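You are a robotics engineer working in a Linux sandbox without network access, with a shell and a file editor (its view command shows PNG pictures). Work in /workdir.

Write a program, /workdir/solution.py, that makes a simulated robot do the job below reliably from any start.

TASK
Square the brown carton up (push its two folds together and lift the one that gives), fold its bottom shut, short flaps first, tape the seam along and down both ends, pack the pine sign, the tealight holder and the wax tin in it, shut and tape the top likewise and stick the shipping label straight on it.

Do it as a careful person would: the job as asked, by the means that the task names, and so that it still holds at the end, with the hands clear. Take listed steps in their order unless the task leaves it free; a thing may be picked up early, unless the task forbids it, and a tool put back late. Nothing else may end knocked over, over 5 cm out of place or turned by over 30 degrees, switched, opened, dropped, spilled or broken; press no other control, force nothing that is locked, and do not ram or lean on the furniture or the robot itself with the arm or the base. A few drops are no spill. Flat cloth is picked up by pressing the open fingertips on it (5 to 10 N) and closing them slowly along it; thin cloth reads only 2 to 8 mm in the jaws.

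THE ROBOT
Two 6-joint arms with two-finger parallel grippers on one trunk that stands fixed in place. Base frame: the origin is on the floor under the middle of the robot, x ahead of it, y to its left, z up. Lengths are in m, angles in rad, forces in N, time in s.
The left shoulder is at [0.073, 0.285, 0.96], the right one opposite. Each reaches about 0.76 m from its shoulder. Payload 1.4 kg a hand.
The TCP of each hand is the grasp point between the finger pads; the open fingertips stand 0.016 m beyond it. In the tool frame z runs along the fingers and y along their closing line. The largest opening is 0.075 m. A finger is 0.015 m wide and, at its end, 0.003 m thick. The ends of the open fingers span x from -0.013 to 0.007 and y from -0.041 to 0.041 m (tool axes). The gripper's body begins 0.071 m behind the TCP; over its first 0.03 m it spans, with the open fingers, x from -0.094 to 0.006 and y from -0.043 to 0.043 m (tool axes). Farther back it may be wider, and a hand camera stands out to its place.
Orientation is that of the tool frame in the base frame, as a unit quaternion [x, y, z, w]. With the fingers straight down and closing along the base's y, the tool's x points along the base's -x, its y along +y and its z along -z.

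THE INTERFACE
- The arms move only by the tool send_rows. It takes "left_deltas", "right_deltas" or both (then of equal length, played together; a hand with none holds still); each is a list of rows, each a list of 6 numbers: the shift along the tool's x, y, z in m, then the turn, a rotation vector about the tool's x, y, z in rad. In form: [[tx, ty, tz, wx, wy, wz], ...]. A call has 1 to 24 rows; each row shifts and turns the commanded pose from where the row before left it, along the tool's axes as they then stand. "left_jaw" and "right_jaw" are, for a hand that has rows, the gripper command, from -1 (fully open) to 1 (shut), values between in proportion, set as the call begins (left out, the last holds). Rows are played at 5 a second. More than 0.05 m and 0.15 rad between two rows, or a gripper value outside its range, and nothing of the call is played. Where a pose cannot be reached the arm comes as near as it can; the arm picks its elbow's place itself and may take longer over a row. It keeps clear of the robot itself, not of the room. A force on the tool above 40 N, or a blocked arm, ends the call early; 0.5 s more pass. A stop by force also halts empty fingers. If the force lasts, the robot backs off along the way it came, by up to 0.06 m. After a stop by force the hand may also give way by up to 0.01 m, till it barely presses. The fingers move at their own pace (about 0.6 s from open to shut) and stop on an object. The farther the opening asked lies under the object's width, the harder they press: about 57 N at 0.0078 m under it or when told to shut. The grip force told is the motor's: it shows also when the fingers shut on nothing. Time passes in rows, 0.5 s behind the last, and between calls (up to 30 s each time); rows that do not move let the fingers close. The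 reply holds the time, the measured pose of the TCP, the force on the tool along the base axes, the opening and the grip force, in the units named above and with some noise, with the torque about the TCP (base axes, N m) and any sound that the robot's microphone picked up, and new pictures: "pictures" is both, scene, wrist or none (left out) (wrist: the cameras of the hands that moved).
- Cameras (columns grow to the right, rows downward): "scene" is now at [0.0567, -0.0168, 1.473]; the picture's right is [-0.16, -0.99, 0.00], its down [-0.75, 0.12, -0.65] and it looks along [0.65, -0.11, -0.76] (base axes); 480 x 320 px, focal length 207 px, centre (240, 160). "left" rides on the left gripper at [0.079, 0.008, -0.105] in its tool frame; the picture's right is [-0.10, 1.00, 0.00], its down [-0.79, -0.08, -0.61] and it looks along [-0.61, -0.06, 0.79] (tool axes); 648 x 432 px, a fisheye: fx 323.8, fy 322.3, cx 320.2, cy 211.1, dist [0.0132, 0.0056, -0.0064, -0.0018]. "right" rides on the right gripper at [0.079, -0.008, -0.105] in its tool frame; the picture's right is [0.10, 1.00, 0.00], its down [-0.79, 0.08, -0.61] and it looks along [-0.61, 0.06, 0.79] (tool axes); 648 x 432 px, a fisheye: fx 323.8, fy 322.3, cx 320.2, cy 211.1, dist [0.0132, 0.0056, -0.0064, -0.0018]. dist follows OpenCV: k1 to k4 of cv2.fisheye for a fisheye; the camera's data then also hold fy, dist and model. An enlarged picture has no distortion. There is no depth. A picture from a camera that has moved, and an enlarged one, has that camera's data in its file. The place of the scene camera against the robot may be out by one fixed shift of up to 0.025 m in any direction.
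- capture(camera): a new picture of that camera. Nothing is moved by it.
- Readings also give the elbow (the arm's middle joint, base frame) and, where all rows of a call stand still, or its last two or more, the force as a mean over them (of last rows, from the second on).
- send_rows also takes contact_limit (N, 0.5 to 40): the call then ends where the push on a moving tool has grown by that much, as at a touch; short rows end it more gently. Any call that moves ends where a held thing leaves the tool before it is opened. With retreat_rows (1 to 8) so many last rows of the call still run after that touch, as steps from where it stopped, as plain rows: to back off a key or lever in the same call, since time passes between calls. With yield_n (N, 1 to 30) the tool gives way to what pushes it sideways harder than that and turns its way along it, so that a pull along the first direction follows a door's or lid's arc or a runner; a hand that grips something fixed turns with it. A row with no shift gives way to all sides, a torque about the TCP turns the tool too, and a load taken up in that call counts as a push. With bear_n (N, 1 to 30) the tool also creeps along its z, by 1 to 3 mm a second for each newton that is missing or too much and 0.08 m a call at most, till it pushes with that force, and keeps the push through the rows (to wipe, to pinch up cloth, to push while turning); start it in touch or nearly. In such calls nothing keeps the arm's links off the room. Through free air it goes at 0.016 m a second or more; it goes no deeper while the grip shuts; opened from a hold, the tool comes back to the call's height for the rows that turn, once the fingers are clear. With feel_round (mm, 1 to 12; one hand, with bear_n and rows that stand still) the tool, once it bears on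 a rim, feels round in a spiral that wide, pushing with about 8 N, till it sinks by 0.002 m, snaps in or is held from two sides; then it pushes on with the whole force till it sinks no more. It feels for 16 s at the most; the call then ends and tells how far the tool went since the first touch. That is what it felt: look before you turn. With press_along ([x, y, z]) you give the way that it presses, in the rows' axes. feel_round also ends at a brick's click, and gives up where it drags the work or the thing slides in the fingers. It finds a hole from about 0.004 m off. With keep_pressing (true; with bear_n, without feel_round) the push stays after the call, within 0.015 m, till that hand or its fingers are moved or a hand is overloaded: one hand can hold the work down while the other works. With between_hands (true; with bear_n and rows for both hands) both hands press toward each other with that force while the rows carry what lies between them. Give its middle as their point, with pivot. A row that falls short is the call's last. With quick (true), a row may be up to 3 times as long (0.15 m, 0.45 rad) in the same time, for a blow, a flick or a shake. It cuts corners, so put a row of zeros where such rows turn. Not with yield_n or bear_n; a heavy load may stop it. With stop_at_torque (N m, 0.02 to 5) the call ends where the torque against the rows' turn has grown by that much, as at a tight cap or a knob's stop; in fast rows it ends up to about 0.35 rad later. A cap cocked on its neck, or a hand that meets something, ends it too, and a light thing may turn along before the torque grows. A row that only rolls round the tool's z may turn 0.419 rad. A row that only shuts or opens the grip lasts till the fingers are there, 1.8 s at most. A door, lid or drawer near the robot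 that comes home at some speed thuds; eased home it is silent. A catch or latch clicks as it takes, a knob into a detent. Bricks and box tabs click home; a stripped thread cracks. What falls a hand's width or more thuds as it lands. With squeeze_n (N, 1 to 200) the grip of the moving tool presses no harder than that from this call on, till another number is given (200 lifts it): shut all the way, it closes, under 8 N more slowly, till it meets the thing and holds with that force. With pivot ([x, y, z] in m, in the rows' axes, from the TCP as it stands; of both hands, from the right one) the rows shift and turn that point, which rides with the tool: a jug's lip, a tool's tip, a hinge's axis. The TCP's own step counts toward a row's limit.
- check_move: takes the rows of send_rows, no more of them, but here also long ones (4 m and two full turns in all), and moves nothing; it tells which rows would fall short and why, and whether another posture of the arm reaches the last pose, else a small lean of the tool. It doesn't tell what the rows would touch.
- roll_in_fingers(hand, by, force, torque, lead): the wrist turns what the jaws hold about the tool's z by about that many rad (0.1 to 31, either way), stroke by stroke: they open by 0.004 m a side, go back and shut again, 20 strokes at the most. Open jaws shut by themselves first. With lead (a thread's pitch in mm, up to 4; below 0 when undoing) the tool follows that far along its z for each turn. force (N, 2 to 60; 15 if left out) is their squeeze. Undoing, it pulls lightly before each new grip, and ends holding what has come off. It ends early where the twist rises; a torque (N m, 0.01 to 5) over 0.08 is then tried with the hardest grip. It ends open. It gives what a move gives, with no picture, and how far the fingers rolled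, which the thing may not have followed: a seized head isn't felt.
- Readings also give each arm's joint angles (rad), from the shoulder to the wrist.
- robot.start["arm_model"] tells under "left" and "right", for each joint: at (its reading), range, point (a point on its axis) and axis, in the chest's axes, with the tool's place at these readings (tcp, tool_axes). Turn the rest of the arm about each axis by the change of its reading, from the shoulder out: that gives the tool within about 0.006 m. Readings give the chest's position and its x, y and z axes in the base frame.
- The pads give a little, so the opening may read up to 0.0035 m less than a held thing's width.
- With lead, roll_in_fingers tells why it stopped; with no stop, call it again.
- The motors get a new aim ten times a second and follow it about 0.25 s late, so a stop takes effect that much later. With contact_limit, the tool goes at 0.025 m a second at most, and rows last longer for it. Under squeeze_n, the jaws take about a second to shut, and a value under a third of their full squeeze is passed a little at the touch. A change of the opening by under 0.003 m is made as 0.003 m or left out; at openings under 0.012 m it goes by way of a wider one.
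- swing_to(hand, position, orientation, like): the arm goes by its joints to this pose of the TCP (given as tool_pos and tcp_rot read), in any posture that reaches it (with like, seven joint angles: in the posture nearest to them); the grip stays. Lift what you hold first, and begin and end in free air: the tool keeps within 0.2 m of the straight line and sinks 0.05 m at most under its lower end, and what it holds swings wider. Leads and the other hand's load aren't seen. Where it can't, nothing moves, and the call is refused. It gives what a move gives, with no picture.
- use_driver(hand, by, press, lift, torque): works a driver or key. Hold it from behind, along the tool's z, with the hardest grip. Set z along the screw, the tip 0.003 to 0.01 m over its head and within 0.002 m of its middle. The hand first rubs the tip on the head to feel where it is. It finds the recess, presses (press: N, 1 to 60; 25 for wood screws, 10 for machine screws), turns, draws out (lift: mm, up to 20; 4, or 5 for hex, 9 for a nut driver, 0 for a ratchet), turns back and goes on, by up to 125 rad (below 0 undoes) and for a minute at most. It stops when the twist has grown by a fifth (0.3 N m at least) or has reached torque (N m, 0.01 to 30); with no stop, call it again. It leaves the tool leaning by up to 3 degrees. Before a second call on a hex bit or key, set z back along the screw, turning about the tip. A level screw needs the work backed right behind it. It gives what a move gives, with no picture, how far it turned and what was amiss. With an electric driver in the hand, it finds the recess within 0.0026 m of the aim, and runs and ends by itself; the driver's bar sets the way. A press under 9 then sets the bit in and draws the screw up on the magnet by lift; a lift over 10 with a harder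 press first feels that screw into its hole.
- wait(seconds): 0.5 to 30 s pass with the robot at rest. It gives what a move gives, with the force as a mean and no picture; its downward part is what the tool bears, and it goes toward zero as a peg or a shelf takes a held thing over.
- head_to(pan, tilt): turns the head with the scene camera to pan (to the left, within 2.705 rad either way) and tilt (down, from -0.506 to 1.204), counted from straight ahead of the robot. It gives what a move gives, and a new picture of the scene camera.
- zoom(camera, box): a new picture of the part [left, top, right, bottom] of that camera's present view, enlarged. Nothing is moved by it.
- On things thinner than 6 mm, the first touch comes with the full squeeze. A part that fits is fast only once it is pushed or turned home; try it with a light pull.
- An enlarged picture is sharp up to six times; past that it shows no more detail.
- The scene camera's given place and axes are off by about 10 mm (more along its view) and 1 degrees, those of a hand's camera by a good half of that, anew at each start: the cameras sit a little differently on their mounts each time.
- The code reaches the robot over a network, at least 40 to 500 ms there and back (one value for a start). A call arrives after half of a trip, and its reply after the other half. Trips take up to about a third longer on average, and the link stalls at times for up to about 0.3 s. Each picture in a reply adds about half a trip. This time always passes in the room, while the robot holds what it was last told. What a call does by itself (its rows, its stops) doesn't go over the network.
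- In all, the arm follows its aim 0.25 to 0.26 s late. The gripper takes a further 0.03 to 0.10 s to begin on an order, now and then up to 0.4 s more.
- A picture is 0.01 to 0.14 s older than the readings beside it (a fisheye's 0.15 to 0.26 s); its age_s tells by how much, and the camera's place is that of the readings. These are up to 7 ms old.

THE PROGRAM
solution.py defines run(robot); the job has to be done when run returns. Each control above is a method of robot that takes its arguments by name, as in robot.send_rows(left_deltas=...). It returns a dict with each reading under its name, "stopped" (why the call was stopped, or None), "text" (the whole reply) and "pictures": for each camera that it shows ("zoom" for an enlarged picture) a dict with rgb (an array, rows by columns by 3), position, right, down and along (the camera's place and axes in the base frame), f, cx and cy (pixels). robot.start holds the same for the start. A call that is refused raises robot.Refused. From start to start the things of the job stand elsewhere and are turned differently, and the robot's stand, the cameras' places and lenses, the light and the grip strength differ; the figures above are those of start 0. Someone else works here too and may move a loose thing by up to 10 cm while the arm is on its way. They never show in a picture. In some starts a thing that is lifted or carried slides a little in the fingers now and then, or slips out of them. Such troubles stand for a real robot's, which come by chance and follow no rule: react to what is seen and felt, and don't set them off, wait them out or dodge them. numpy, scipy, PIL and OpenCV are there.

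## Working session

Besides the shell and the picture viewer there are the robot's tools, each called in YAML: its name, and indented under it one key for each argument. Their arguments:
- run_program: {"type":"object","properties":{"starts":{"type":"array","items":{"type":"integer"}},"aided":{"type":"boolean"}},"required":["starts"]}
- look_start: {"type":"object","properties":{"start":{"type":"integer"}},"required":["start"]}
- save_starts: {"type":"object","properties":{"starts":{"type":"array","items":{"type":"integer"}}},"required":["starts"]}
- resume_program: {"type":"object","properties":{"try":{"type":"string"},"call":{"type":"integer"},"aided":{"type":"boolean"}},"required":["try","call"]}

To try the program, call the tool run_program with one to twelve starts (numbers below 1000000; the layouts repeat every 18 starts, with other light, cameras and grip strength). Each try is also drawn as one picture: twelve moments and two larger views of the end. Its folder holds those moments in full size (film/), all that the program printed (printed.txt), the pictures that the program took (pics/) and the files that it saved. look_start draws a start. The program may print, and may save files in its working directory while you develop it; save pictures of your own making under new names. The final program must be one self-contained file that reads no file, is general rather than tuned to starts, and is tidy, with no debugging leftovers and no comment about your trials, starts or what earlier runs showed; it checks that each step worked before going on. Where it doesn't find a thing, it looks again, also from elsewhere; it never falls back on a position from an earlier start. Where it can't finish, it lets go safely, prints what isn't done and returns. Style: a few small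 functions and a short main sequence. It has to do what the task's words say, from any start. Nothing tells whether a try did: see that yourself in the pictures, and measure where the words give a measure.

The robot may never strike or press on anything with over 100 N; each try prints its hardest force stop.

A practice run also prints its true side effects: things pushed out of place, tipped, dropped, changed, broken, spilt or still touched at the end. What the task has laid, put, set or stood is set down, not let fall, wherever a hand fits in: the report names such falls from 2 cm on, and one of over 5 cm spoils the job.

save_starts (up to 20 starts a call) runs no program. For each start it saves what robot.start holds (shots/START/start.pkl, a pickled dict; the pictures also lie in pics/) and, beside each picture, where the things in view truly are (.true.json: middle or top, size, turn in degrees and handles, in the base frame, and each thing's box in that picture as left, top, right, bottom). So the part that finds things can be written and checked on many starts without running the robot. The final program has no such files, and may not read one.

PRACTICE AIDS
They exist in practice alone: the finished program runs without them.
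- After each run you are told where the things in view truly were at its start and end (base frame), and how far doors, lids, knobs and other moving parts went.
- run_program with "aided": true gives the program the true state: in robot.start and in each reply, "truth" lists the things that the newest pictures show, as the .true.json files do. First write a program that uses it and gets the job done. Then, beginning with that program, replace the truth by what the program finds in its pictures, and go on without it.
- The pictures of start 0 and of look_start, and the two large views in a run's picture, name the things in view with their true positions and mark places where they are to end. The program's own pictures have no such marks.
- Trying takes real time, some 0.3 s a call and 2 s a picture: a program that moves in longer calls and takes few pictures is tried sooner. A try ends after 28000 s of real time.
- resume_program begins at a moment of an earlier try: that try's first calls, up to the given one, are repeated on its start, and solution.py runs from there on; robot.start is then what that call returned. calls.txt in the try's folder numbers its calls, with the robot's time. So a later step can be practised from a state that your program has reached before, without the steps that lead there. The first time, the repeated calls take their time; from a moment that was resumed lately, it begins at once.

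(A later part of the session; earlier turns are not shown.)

```bash
cd /workdir; wc -c src/*; cat src/a_geometry.py src/b_arms.py
```

```text
 2363 src/a_geometry.py
14633 src/b_arms.py
 4603 src/c_things.py
12446 src/d_eyes.py
 7656 src/d_find.py
10164 src/d_head.py
 7670 src/e_square.py
 8941 src/f_turn.py
 8325 src/g_flaps.py
 7281 src/h_tape.py
 4042 src/i_pack.py
 4446 src/j_label.py
 2635 src/y_flow.py
95205 total
"""Square up a flat carton, close and tape its bottom, pack it, close and tape its top, and label it."""
import contextlib
import functools
import itertools
from collections import namedtuple

import cv2
import numpy as np
from scipy.optimize import least_squares
from scipy.spatial.transform import Rotation as Rot

# ---------------------------------------------------------------- geometry

AHEAD, LEFT, UP = np.eye(3)
ZERO = np.zeros(3)
SIDE = {'left': 1.0, 'right': -1.0}
OTHER = {'left': 'right', 'right': 'left'}
TABLE = 0.74
BOARD = TABLE + 0.015
TIP = np.array([-0.003, 0.0, 0.016])


class Trouble(Exception):
    """A step did not go as planned."""


def expect(holds, what):
    if not holds:
        raise Trouble(what)


def norm(v):
    return np.linalg.norm(v, axis=-1)


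def unit(v):
    return np.asarray(v, float) / norm(v)[..., None]


def cos(degrees):
    return np.cos(np.radians(degrees))


def sin(degrees):
    return np.sin(np.radians(degrees))


def wrap(degrees, period=360):
    return (degrees + period / 2) % period - period / 2


def turn(axis, degrees):
    return Rot.from_rotvec(unit(axis) * np.radians(degrees)).as_matrix()


def yawed(degrees):
    c, s = cos(degrees), sin(degrees)
    return np.array([[c, -s, 0], [s, c, 0], [0, 0, 1]])


def yaw_of(v):
    return np.degrees(np.arctan2(v[1], v[0]))


def frame(z, x):
    """Axes with the given z, and with x as near to the given x as can be."""
    z = unit(z)
    x = unit(x - z * (x @ z))
    return np.column_stack([x, np.cross(z, x), z])


def on_table(point):
    return np.array([point[0], point[1], TABLE])


class Pose(namedtuple('Pose', 'point axes force at', defaults=(ZERO, TIP))):
    """Where the work point `at` (tool axes) is to be, how the tool is turned, and with what force it pushes."""

    @property
    def tcp(self):
        return self.point - self.axes @ self.at

    def moved(self, by):
        return self._replace(point=self.point + by)

    def back(self, by):
        return self.moved(-by * self.axes[:, 2])

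    def pushing(self, force):
        return self._replace(force=force)


class Block(namedtuple('Block', 'middle axes half')):
    """A thing's bounding box."""

    def gap(self, points):
        out = np.abs((points - self.middle) @ self.axes) - self.half
        return norm(np.maximum(out, 0)) + np.minimum(out.max(-1), 0)


# ---------------------------------------------------------------- the arms

LOW = np.array([-2.5, -1.536, 0.3, -1.536, -1.536, -2.059])
HIGH = np.array([2.5, 2.059, 3.054, 1.536, 1.536, 2.059])
DRAG = np.array([0.005, 0.016, 0.019, 0.02, 0.018, 0.013])
STIFFNESS = np.array([80.0, 80, 80, 10, 10, 10])
PLATE = Block(np.array([-0.04, 0, 0.875]), np.eye(3), np.array([0.2, 0.42, 0.022]))
PALM = [(x, y, -0.085, 0.016) for x in (-0.08, -0.044, -0.008) for y in (-0.035, 0, 0.035)]
PALM += [(0.085, 0, -0.112, 0.022), (0.04, 0, -0.12, 0.01), (-0.044, 0, -0.11, 0.03), (-0.044, 0, -0.166, 0.03)]
FINGER = np.array([(-0.044, 0.034, -0.068, 0.014), (-0.032, 0.021, -0.046, 0.014), (-0.018, 0.008, -0.022, 0.011)])
BODY_BALLS = 11 + len(PALM) + 2 * len(FINGER) + 2


def shoulder(hand):
    return np.array([0.06, 0.3 * SIDE[hand], 0.96])


def chain(hand, q):
    """The tool's place and axes, and points along the arm, for joint angles q."""
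    yaw, lift, elbow, pitch, side, roll = np.moveaxis(q, -1, 0)[..., None]
    out = np.cos(yaw) * AHEAD + np.sin(yaw) * LEFT

    def ray(angle):
        return np.cos(angle) * out + np.sin(angle) * UP

    fore = np.pi / 2 - lift - elbow
    points = [shoulder(hand) + 0.02 * out]
    for length, angle in ((0.264, fore + elbow), (0.06, fore + np.pi / 2), (0.245, fore), (0.074, fore - pitch)):
        points.append(points[-1] + length * ray(angle))
    z = np.cos(side) * ray(fore - pitch) + np.sin(side) * np.cross(UP, out)
    under = ray(fore - pitch - np.pi / 2)
    x = np.cos(roll) * under + np.sin(roll) * np.cross(z, under)
    return points[-1] + 0.044 * x + 0.1662 * z, np.stack([x, np.cross(z, x), z], -1), points


def solve(hand, tcp, axes):
    """Joint angles for a pose, and by how much the tightest joint keeps within its range."""
    x, z = axes[..., 0], axes[..., 2]
    w = tcp - 0.1662 * z - 0.044 * x - shoulder(hand)
    out = unit(w * [1, 1, 0])
    side = np.arcsin(np.clip((z * np.cross(UP, out)).sum(-1), -1, 1))
    dip = np.arctan2(-z[..., 2], (z * out).sum(-1))
    r, h = norm(w[..., :2]) - 0.02 - 0.074 * np.cos(dip), w[..., 2] + 0.074 * np.sin(dip)
    a, b, d = 0.264, np.hypot(0.245, 0.06), np.hypot(r, h)
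    upper = np.arctan2(h, r) + np.arccos(np.clip((a * a + d * d - b * b) / (2 * a * d), -1, 1))
    fore = np.arctan2(h - a * np.sin(upper), r - a * np.cos(upper)) - np.arctan2(0.06, 0.245)
    under = -np.sin(dip)[..., None] * out - np.cos(dip)[..., None] * UP
    roll = np.arctan2((x * np.cross(z, under)).sum(-1), (x * under).sum(-1))
    q = np.stack([np.arctan2(w[..., 1], w[..., 0]), np.pi / 2 - upper, upper - fore, dip + fore, side, roll], -1)
    return q, np.minimum(np.minimum(q - LOW, HIGH - q).min(-1), 10 * (a + b - d))


def joints(hand, poses):
    return solve(hand, np.array([p.tcp for p in poses]), np.array([p.axes for p in poses]))


def jacobian(hand, q, at):
    tcp, axes, _ = chain(hand, q + 1e-4 * np.eye(7, 6))
    points = tcp + axes @ at
    return (points[:6] - points[6]) / 1e-4


def balls(hand, q, opening=0.0, held=()):
    """Balls (x, y, z, radius) that fill the arm, the hand and what it holds, all but the fingertips."""
    tcp, axes, (root, elbow, bend, wrist, knuckle) = chain(hand, q)
    fingers = [(FINGER + [0, opening / 2, 0, 0]) * [1, k, 1, 1] for k in (-1, 1)]
    tool = np.vstack([PALM, *fingers, np.reshape(held, (-1, 4))])
    links = [(root, elbow, k, 0.042) for k in (0.4, 0.7, 1)] + [(bend, wrist, k / 6, 0.037) for k in range(7)]
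    links += [(wrist, knuckle, 0.6, 0.042)]
    middles = np.concatenate([np.stack([a + k * (b - a) for a, b, k, _ in links], -2),
                              tcp[..., None, :] + tool[:, :3] @ np.swapaxes(axes, -1, -2)], -2)
    radii = np.broadcast_to([link[3] for link in links] + list(tool[:, 3]), middles.shape[:-1])
    return np.concatenate([middles, radii[..., None]], -1)


def apart(a, b):
    a, b = a[..., :, None, :], b[..., None, :, :]
    return (norm(a[..., :3] - b[..., :3]) - a[..., 3] - b[..., 3]).min((-1, -2))


class Arm:
    """One soft arm. It is led ahead of its joints' friction and bent by the force that is wanted."""

    def __init__(self, name, tcp, axes):
        self.name = name
        self.opening = 0.075
        self.take()
        self.restart(tcp, axes)

    def restart(self, tcp, axes, sure=False):
        self.command, self.aim, self.sure = (tcp, axes), Pose(tcp + axes @ TIP, axes), sure
        self.lead, self.bias = np.zeros(6), ZERO

    def take(self, held=(), weight=0.0, weight_at=ZERO, origin=None):
        """Note the load, as balls in the tool's axes, and the pose in which it was taken."""
        self.held, self.weight, self.weight_at, self.origin = held, weight, weight_at, origin

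    def balls(self, q):
        tips = [(-0.003, k * self.opening / 2, 0.008, 0.01) for k in (-1, 1)]
        return balls(self.name, q, self.opening, [*tips, *self.held])

    def row(self, aim):
        """Step the command toward aim, and give that step as a row."""
        before, q = joints(self.name, [self.aim, aim])[0]
        self.aim, self.lead = aim, np.clip(self.lead + 8 * (q - before), -DRAG, DRAG)
        torque = jacobian(self.name, q, aim.at) @ aim.force + self.weight * jacobian(self.name, q, self.weight_at) @ UP
        q = solve(self.name, aim.tcp + self.bias, aim.axes)[0] + self.lead + torque / STIFFNESS
        tcp, axes, _ = chain(self.name, np.clip(q, LOW + 0.02, HIGH - 0.02))
        p, R = self.command
        shift, spin = R.T @ (tcp - p), Rot.from_matrix(R.T @ axes).as_rotvec()
        k = 1 / max(1, norm(shift) / 0.049, norm(spin) / 0.148)
        self.command = p + k * R @ shift, R @ Rot.from_rotvec(k * spin).as_matrix()
        return [float(k * v) for v in (*shift, *spin)]


def between(a, b, k):
    start = a.tcp + a.axes @ b.at
    spin = Rot.from_matrix(a.axes.T @ b.axes).as_rotvec()
    return Pose(start + k * (b.point - start), a.axes @ Rot.from_rotvec(k * spin).as_matrix(),
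                a.force + k * (b.force - a.force), b.at)


def row_count(a, b, step):
    shift = norm(a.tcp + a.axes @ b.at - b.point) / step
    spin = Rot.from_matrix(a.axes.T @ b.axes).magnitude() / min(0.13, 0.06 + 3 * step)
    return int(np.ceil(max(1, shift, spin, norm(b.force - a.force) / 2.5) - 1e-6))


class Arms:
    """Both arms, the newest readings, and the things that the arms have to keep clear of."""

    def __init__(self, robot):
        self.robot, self.reply, self.things, self.heard = robot, robot.start, {}, set()
        self.arm = {hand: Arm(hand, *self.reading(hand)) for hand in SIDE}
        self.chance = np.random.default_rng(0)

    def reading(self, hand):
        return np.array(self.reply[hand + '_tool_pos']), Rot.from_quat(self.reply[hand + '_tcp_rot']).as_matrix()

    def aim(self, hand):
        return self.arm[hand].aim

    def where(self, hand, at=None):
        tcp, axes = self.reading(hand)
        return tcp + axes @ (self.aim(hand).at if at is None else at)

    def lag(self, hand):
        return self.aim(hand).point - self.where(hand)

    def gap(self, hand):
        return self.reply[hand + '_finger_gap']

    def body(self, hand):
        return self.arm[hand].balls(solve(hand, *self.reading(hand))[0])

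    def move(self, step=0.03, rest=0, opening=None, **ways):
        """Lead each named hand through its pose or list of poses; two hands keep in step."""
        ways = {h: [self.aim(h)] + ([w] if isinstance(w, Pose) else list(w)) for h, w in ways.items()}
        rows = {hand: [] for hand in ways}
        for i in range(1, min(map(len, ways.values()))):
            count = max(row_count(w[i - 1], w[i], step) for w in ways.values())
            for hand, w in ways.items():
                rows[hand] += [self.arm[hand].row(between(w[i - 1], w[i], (k + 1) / count)) for k in range(count)]
        jaws = {} if opening is None else opening if isinstance(opening, dict) else dict.fromkeys(ways, opening)
        for hand, width in jaws.items():
            self.arm[hand].opening = width
        rows = {hand + '_deltas': r + [[0.0] * 6] * rest for hand, r in rows.items()}
        jaws = {hand + '_jaw': 1 - width / 0.0375 for hand, width in jaws.items()}
        for i in range(0, max(map(len, rows.values())), 24):
            self.reply = self.robot.send_rows(**{key: r[i:i + 24] for key, r in rows.items()}, **jaws)
            self.heard.update(word for line in self.reply['text'].split('\n') if line.startswith('heard') for word in line.replace(',', ' ').split())
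            if self.reply['stopped'] or 'out of reach' in self.reply['text']:
                for hand in ways:
                    self.arm[hand].restart(*self.reading(hand))
                raise Trouble('the arm was stopped: ' + (self.reply['stopped'] or 'out of reach'))

    def grip(self, **openings):
        self.move(rest=4, opening=openings, **{hand: self.aim(hand) for hand in openings})

    def trim(self, hand, *directions):
        """Make up for what the hand lags behind its aim, in all directions or in the given ones."""
        lag, arm = self.lag(hand), self.arm[hand]
        arm.bias = np.clip(arm.bias + 0.8 * (sum(d * (d @ lag) for d in directions) if directions else lag), -0.03, 0.03)

    def reach(self, step=0.012, **poses):
        """Move hands through free air to their poses, and make up for what they fall short."""
        self.move(step=step, rest=1, **poses)
        for _ in range(2):
            if max(norm(self.lag(hand)) for hand in poses) < 0.005:
                return
            for hand in poses:
                self.trim(hand)
            self.move(rest=2, **poses)

    def clearance(self, body, ignore=()):
        middles, radii = body[..., :3], body[..., 3]
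        gaps = [thing.gap(middles) for name, thing in self.things.items() if name not in ignore]
        gaps = np.min([middles[..., 2] - TABLE, PLATE.gap(middles), *gaps], 0) - radii
        return np.minimum(gaps.min(-1), apart(body[..., :2, :], body[..., 11:, :]))

    def room(self, ignore=(), opening=0.0, **ways):
        """How much room (m) the arms have in the tightest of these poses; a joint near its end counts as tight."""
        rooms, bodies = [], []
        for hand, poses in ways.items():
            q, margin = joints(hand, poses)
            width = opening.get(hand, 0.0) if isinstance(opening, dict) else opening
            bodies.append(balls(hand, q, width, self.arm[hand].held))
            rooms += [margin.min() / 6, self.clearance(bodies[-1], ignore).min()]
        return min(rooms + [apart(*bodies).min() + 0.01] if len(bodies) == 2 else rooms)

    def route(self, hand, goal, other, ignore):
        """Joint angles along a smooth way to goal that keeps clear of the things and of the other arm's way."""
        arm, t = self.arm[hand], np.linspace(0, 1, len(other))[:, None]
        a, b = np.clip(joints(hand, [arm.aim, goal])[0], LOW, HIGH)

        def way(bends):
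            return np.clip(a + t * (b - a) + 3 * t * (1 - t) * ((1 - t) * bends[:, :1] + t * bends[:, 1:]), LOW, HIGH)

        def shortfall(bends):
            body = arm.balls(way(bends))
            gaps = np.minimum(self.clearance(body, ignore), apart(body[..., 5::2, :], other[..., 5::2, :]) - 0.015)
            need = np.minimum(gaps[0, 0] + 0.12 * t.T, gaps[0, -1] + 0.12 * (1 - t.T))
            return np.maximum(np.minimum(need, 0.03) - gaps, 0).max(1)

        raised = np.array([joints(hand, [pose.back(0.02).moved(by * UP) for pose in (arm.aim, goal)])[0] for by in (0.05, 0.12)])
        tries = np.concatenate([np.zeros((1, 2, 6)), raised - [(2 * a + b) / 3, (a + 2 * b) / 3]])
        for spread in (0.35, 0.35, 0.25, 0.25, 0.15, 0.15, 0.1, 0.1):
            best = tries[None, np.argmin(100 * shortfall(tries) + 0.2 * norm(tries).sum(1))]
            if shortfall(best)[0] < 0.002:
                break
            tries = np.concatenate([best, best + spread * self.chance.normal(size=(100, 2, 6))])
        return way(best)[0]

    def travel(self, opening=None, ignore=(), **goals):
        """Bring hands through free air to their goals, and settle them there."""
        for hand in goals:
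            if not self.arm[hand].sure:
                self.resume(hand)
        bodies, ways = {hand: np.repeat(self.body(hand)[None], 17, 0) for hand in SIDE}, {}
        for hand, goal in goals.items():
            ways[hand] = self.route(hand, goal, bodies[OTHER[hand]], ignore)
            bodies[hand] = self.arm[hand].balls(ways[hand])
            self.arm[hand].bias = ZERO
        stride = max(np.abs(np.diff(q, axis=0)).max() for q in ways.values())
        every = max(k for k in (1, 2, 4) if k == 1 or k * stride < 0.12)
        for hand, q in ways.items():
            tcp, axes, _ = chain(hand, q[every:-1:every])
            ways[hand] = [Pose(p, R, ZERO, ZERO) for p, R in zip(tcp, axes)] + [goals[hand]]
        self.move(step=0.045, rest=1, opening=opening, **ways)
        for hand in goals:
            self.trim(hand)

    def resume(self, hand):
        """Tell the arm its pose anew, as the command is not known after a stop."""
        tcp, axes, _ = chain(hand, np.clip(solve(hand, *self.reading(hand))[0], LOW + 0.02, HIGH - 0.02))
        self.reply = self.robot.swing_to(hand=hand, position=tcp.tolist(), orientation=Rot.from_matrix(axes).as_quat().tolist())
        self.arm[hand].restart(tcp, axes, sure=True)

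    def withdraw(self, *hands, by=0.04):
        """Ease off, and draw the fingers back and up out of the work."""
        aims = {hand: self.aim(hand).pushing(ZERO) for hand in hands}
        self.move(step=0.015, **{hand: [aim, aim.back(by).moved(0.4 * by * UP)] for hand, aim in aims.items()})

    def set_down(self, hand, pose, opening):
        self.travel(**{hand: pose.moved(0.03 * UP)})
        self.move(step=0.006, rest=1, **{hand: pose.moved(-0.004 * UP)})
        self.arm[hand].take()
        self.move(**{hand: pose})
        self.grip(**{hand: opening})
        self.move(step=0.02, **{hand: pose.back(0.08)})

    def park(self, *hands):
        """Take hands up and aside, out of the head's view."""
        self.travel(**{h: Pose(np.array([0.22, 0.5 * SIDE[h], 0.985]), down(50 * SIDE[h])) for h in hands or SIDE})


def down(yaw=0.0):
    """Fingers straight down, the hand's camera on the side that is nearest at yaw 0."""
    return yawed(yaw) @ np.diag([-1.0, 1, -1])


def in_step(*moments):
    return {hand: [moment[hand] for moment in moments] for hand in moments[0]}


def best(score, *choices):
    """The combination of choices that scores highest; of equals, the first."""
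    return max(itertools.product(*choices), key=lambda c: score(*c))
```

```bash
cd /workdir; cat src/c_things.py src/e_square.py
```

```text
# ---------------------------------------------------------------- the things

LYING, BOTTOM_UP, LYING_TAPED, UPRIGHT = range(4)
NEAR, FAR, LEFT_END, RIGHT_END = range(4)
HALF_LENGTH, HALF_WIDTH, LONG_HINGE, SHORT_HINGE, FLAP = 0.105, 0.075, 0.051, 0.047, 0.075
CARD, FLAT = 0.0035, 2
OPEN, SHUT = (0, 0, 0, 0), (90, 90, 90, 90)


class Carton(namedtuple('Carton', 'foot yaw turns skew flaps taped', defaults=(90, OPEN, False))):
    """foot: the middle of the side it rests on. turns: how often it has been tipped away from the robot.
    skew: the angle between its walls. flaps: how far the four flaps that point up are folded in; taped: whether for good."""

    @property
    def axes(self):
        return yawed(self.yaw)

    @property
    def across(self):
        return self.axes[:, 0]

    @property
    def along(self):
        return self.axes[:, 1]

    @property
    def middle(self):
        if self.turns == LYING:
            return self.foot + HALF_WIDTH * (sin(self.skew) * UP - cos(self.skew) * self.along) + CARD * UP
        return self.foot + {BOTTOM_UP: LONG_HINGE + FLAP, LYING_TAPED: HALF_WIDTH + CARD, UPRIGHT: 0.054}[self.turns] * UP

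    @property
    def top(self):
        return self.middle + 0.053 * UP

    def fold(self, skew):
        """Where the fold that gives is, with the lying carton opened to skew."""
        return self.foot - (HALF_LENGTH + 0.15 * cos(skew)) * self.along + (0.15 * sin(skew) + CARD) * UP

    def faces(self):
        """Walls and flaps, each as a corner and two sides."""
        axis, along, side = (self.axes @ turn(LEFT, 90 * self.turns)).T
        slant = sin(self.skew) * side - cos(self.skew) * along
        end = sin(self.skew) * along + cos(self.skew) * side
        sign = -1 if self.turns == UPRIGHT else 1
        walls = [(-sign * HALF_WIDTH * slant, 2 * HALF_LENGTH * along, -sign * side, LONG_HINGE),
                 (sign * HALF_WIDTH * slant, 2 * HALF_LENGTH * along, sign * side, LONG_HINGE),
                 (HALF_LENGTH * along, 2 * HALF_WIDTH * slant, end, SHORT_HINGE),
                 (-HALF_LENGTH * along, 2 * HALF_WIDTH * slant, -end, SHORT_HINGE)]
        bottom = self.flaps if self.turns == BOTTOM_UP else OPEN if self.turns == LYING else SHUT
        top = self.flaps if self.turns == UPRIGHT else OPEN
        faces = []
        for (middle, run, out, hinge), *angles in zip(walls, bottom, top):
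            corner = self.middle + middle + 0.003 * out - run / 2
            faces.append((corner - hinge * axis, run, 2 * hinge * axis))
            faces += [(corner + k * hinge * axis + 0.015 * run, 0.97 * run, FLAP * (k * cos(a) * axis - sin(a) * out))
                      for k, a in zip((-1, 1), angles)]
        return np.array(faces)

    def corners(self):
        faces = self.faces()
        return np.vstack([faces[:, 0] + a * faces[:, 1] + b * faces[:, 2] for a in (0, 0.5, 1) for b in (0, 1)])

    def block(self):
        corners = self.corners() @ self.axes
        return Block(self.axes @ (corners.max(0) + corners.min(0)) / 2, self.axes, np.ptp(corners, axis=0) / 2)


ROLLER = 0.012
ROLL = np.array([-0.109, 0.059, 0])
GUN_BALLS = [(x, 0.0335, 0, 0.016) for x in np.linspace(-0.165, -0.282, 5)] + [(-0.025, 0.018, 0, 0.026), (-0.06, 0.03, 0, 0.028)]
GUN_BALLS = np.array(GUN_BALLS + [(*(ROLL + 0.028 * yawed(a)[0]), 0.03) for a in range(0, 360, 60)])


class Gun(namedtuple('Gun', 'roller axes')):
    """The tape gun. Its x runs from the handle to the roller, its y toward the roll's side."""

    def block(self):
        return Block(self.roller + self.axes @ [-0.1415, 0.0505, 0], self.axes, np.array([0.154, 0.063, 0.029]))


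class Hold(namedtuple('Hold', 'at axes')):
    """The gun's roller and axes in the tool's axes."""

    def pose(self, gun, force=ZERO):
        return Pose(gun.roller, gun.axes @ self.axes.T, force, self.at)

    def gun(self, tcp, axes):
        return Gun(tcp + axes @ self.at, axes @ self.axes)

    def load(self):
        held = np.column_stack([self.at + GUN_BALLS[:, :3] @ self.axes.T, GUN_BALLS[:, 3]])
        return held, 4.5, self.at + self.axes @ [-0.125, 0.045, 0]


def handle_hold(side, slant, behind):
    """A hold on the handle, with the hand's camera toward the roller (side -1) or away from it (side 1)."""
    z, y = np.array([cos(slant), 0, -sin(slant)]), side * LEFT
    axes = np.array([np.cross(y, z), y, z])
    return Hold(-axes @ ([-behind, 0.0335, 0] + 0.002 * z), axes)


GOODS = {'pine sign': (0.14, 0.05, 0.019), 'tealight holder': (0.052, 0.052, 0.04), 'wax tin': (0.056, 0.056, 0.028)}
LABEL = (0.114, 0.076, 0.0002)

# ---------------------------------------------------------------- squaring up


def aimed(box, ahead=0, aside=0, spin=0):
    """Fingers down, then pointed ahead and to the left by so many degrees."""
    return box.axes @ turn(AHEAD, aside) @ turn(LEFT, -ahead) @ down(spin)


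def approach(arms, look, poses, **how):
    """Bring hands to their poses before a thing, and follow it if it has been moved meanwhile."""
    thing = look()
    for limit in (0.015, 0.02, 0.025, 0.025):
        goals = poses(thing)
        arms.travel(**goals, **how)
        thing = look()
        if all(norm(pose.point - goals[hand].point) < limit for hand, pose in poses(thing).items()):
            return thing
    raise Trouble('it does not stay in its place')


def board_gaps(arms, box):
    corners = box.corners() * [1, 1, 0] + (TABLE + 0.007) * UP
    return [arms.things[name].gap(corners).min() for name in ('black board', 'red board', 'leaflet')]


def fold_room(arms, box):
    """How much room the flat carton has, and the hands on the table beside its folds."""
    beside = box.foot + np.outer([HALF_LENGTH + 0.03, -0.295], box.along) + 0.007 * UP
    gaps = [arms.things[name].gap(beside).min() for name in ('black board', 'red board')]
    hand = Pose(beside[0] - 0.017 * box.along - 0.012 * box.across, aimed(box, 0, -22))
    return min(0.015, *gaps, *board_gaps(arms, box), arms.room(['carton'], left=[hand]) + 0.01)


def lay_out(arms, eyes):
    """Drag the flat carton to the nearest place where both folds are free and in easy reach."""
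    def hands(box, height=0.0, force=0.0):
        axes = {hand: aimed(box, np.interp(box.foot[0], [0.33, 0.45], [3, 18]), -15 * SIDE[hand]) for hand in SIDE}
        return {hand: Pose(box.foot + ahead * box.across + s * box.along + (0.008 + height) * UP, axes[hand], -force * UP)
                for hand, s in (('left', 0.05), ('right', -0.2))}

    def at(x, y):
        return box._replace(foot=on_table([x, y]), yaw=0)

    box = eyes.box
    goal = at(*best(lambda *place: fold_room(arms, at(*place)) - 0.02 * norm(at(*place).foot - eyes.site),
                    eyes.site[0] + np.arange(-0.01, 0.05, 0.01), np.arange(-0.1, 0.15, 0.005)))
    ahead = max(0, 0.335 - min(box.foot[0], goal.foot[0]))
    for _ in range(4):
        if abs(box.foot[0] - goal.foot[0]) < 0.03 and abs(box.yaw) < 9 and fold_room(arms, box) > fold_room(arms, goal) - 0.008:
            return
        box = approach(arms, eyes.carton, lambda box: hands(box, 0.035), opening=0)
        arms.move(step=0.012, rest=1, **in_step(hands(box), hands(box, 0, 8), hands(goal, 0, 8)))
        for _ in range(2):
            for hand in SIDE:
                arms.trim(hand, AHEAD, LEFT)
            arms.move(rest=1, **hands(goal, 0, 8))
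        arms.move(step=0.015, **in_step(hands(goal, 0, 2), hands(goal, 0.05)))
        box = eyes.carton(foot=goal.foot, yaw=0)


def push_folds(arms, eyes, slant):
    """Push the two folds together and lift the one that gives, till the carton leans the other way.
    Lying flat, it opens only when pushed just between its layers: one right finger rests on the table,
    and the hand's slant sets the edge of the other at that height."""
    def hands(box, skew, force=0.0, lean=22, out=0.0, height=0.0, press=0.0):
        box = box._replace(foot=box.foot - 0.012 * box.across)
        fixed, gives = box.foot + HALF_LENGTH * box.along + CARD * UP, box.fold(skew)
        way, ahead = unit(gives - fixed), np.interp(skew, [20, 70], [0, 12])
        return dict(left=Pose(fixed + out * box.along + (level['left'] + height) * UP, aimed(box, ahead, -lean),
                              force * way * [1, 1, 0.3] - press * UP, TIP - 0.003 * LEFT),
                    right=Pose(gives - out * box.along + (level['right'] + height) * UP, aimed(box, ahead, slant),
                               -force * way - press * UP, TIP + 0.0065 * LEFT))

    def push(*stages, rest=2):
        arms.move(step=0.006, rest=rest, **in_step(*(hands(box, *stage) for stage in stages)))
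        return norm(arms.where('left') - arms.where('right'))

    def release(skew, lean):
        arms.move(step=0.012, **in_step(*(hands(box, a, 0, lean) for a in np.linspace(skew, start, 5)), hands(box, start, 0, lean, 0.025, 0.05)))

    flat = eyes.box.skew < 15
    start, slant, level = (FLAT, slant, dict(left=0, right=0)) if flat else (eyes.box.skew, 10, dict(left=0, right=-0.02))
    box = approach(arms, eyes.carton, lambda box: hands(box, start, 0, 22, 0.013, 0.03), opening=dict(left=0, right=0.007))
    push((start, 0, 22, 0.013, -0.007), rest=1)
    level = {hand: level[hand] - 0.007 - arms.lag(hand)[2] * (flat or hand == 'left') for hand in SIDE}  # DEV print('level', level, arms.gap('right'))
    span = push((start, 0, 22, 0.013, 0, 2.5 * flat), (start, 0, 22, -0.003, 0, 2.5 * flat), (start, 5, 22, -0.003, 0, 2.5 * flat))
    for skew, force, least, most in ((FLAT, 9, -1, 0.012), (9, 12, -1, 0.012), (11, 17, -1, 0.012), (13, 20, -1, 0.012), (28, 19, 0.004, 0.03), (45, 13, 0.006, 1)) if flat else ((start, 8, -1, 1), (max(45, start), 11, -1, 1)):
        span, before = push((skew, force)), span  # DEV log(arms, 'span %d %d %.1f %.1f %s %s' % (skew, force, 1000 * span, 1000 * (before - span), fmt(1000 * arms.lag('left')), fmt(1000 * arms.lag('right'))))
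        if not least < before - span < most:
            push((skew, 6))
            return release(skew, 22)
    box = eyes.carton(skew=45)
    push((60, 8))
    box = box._replace(foot=box.foot + min(0, -0.09 - box.foot[1]) * box.along)
    push((62, 6))
    box = eyes.carton(foot=box.foot + arms.lag('right') * [0, -1, 0], skew=62)
    level['left'] = arms.where('left')[2] - TABLE - CARD
    push((65, 6), (78, 5, 28), (90, 4, 35), (100, 4, 42), (110, 4, 50), (124, 4, 55), rest=15)
    start = 60
    release(124, 45)
    eyes.foresee(skew=75)


def press_over(arms, eyes):
    """Lean the carton over as far as its folds go, from where it springs back to square."""
    def finger(box, skew, height=0.0, force=0.0):
        moment = 0.55 * np.clip((skew - box.skew) / 48, 0, 1)
        push = (moment / 0.15 + force * cos(skew)) / sin(skew) * box.along - force * UP
        return Pose(box.fold(skew) + 0.025 * box.along + (CARD + height) * UP, aimed(box, 8, 5), push if force else ZERO)

    def stop(box, out=0.0, height=0.0, force=0.0):
        return Pose(box.foot + (HALF_LENGTH + CARD + out) * box.along + (0.006 + height) * UP, aimed(box, 10, -48), -force * box.along)

    box = approach(arms, eyes.carton, lambda box: dict(left=stop(box, 0.02, 0.02), right=finger(box, box.skew, 0.03)), opening=0)
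    arms.move(step=0.005, rest=1, left=stop(box, 0.002), right=finger(box, box.skew, -0.006))
    height = (arms.where('right') - finger(box, box.skew).point)[2]
    arms.move(step=0.007, **in_step(*(dict(left=stop(box, 0, 0, 2), right=finger(box, skew, height, 6)) for skew in np.linspace(box.skew, 105, 4))))
    arms.move(step=0.015, left=[stop(box, 0.05, 0.02), stop(box, 0.11, 0.05)])
    arms.move(step=0.007, rest=10, right=[finger(box, skew, height, 6) for skew in (115, 127, 139)])
    arms.move(step=0.01, right=[finger(box, skew, height, 5) for skew in (125, 112, 104)] + [finger(box, 98, height), finger(box, 98, 0.05)])
    eyes.foresee(skew=90)


def square_up(arms, eyes):
    for slant in (38, 33, 43, 38, 28, 48, 35, 41, 38):
        skew = eyes.carton().skew
        if abs(skew - 90) < 4:
            return
        if skew < 15:
            lay_out(arms, eyes)
        if skew < 55:
            push_folds(arms, eyes, slant)
        else:
            press_over(arms, eyes)
    raise Trouble('the carton is not square')
```

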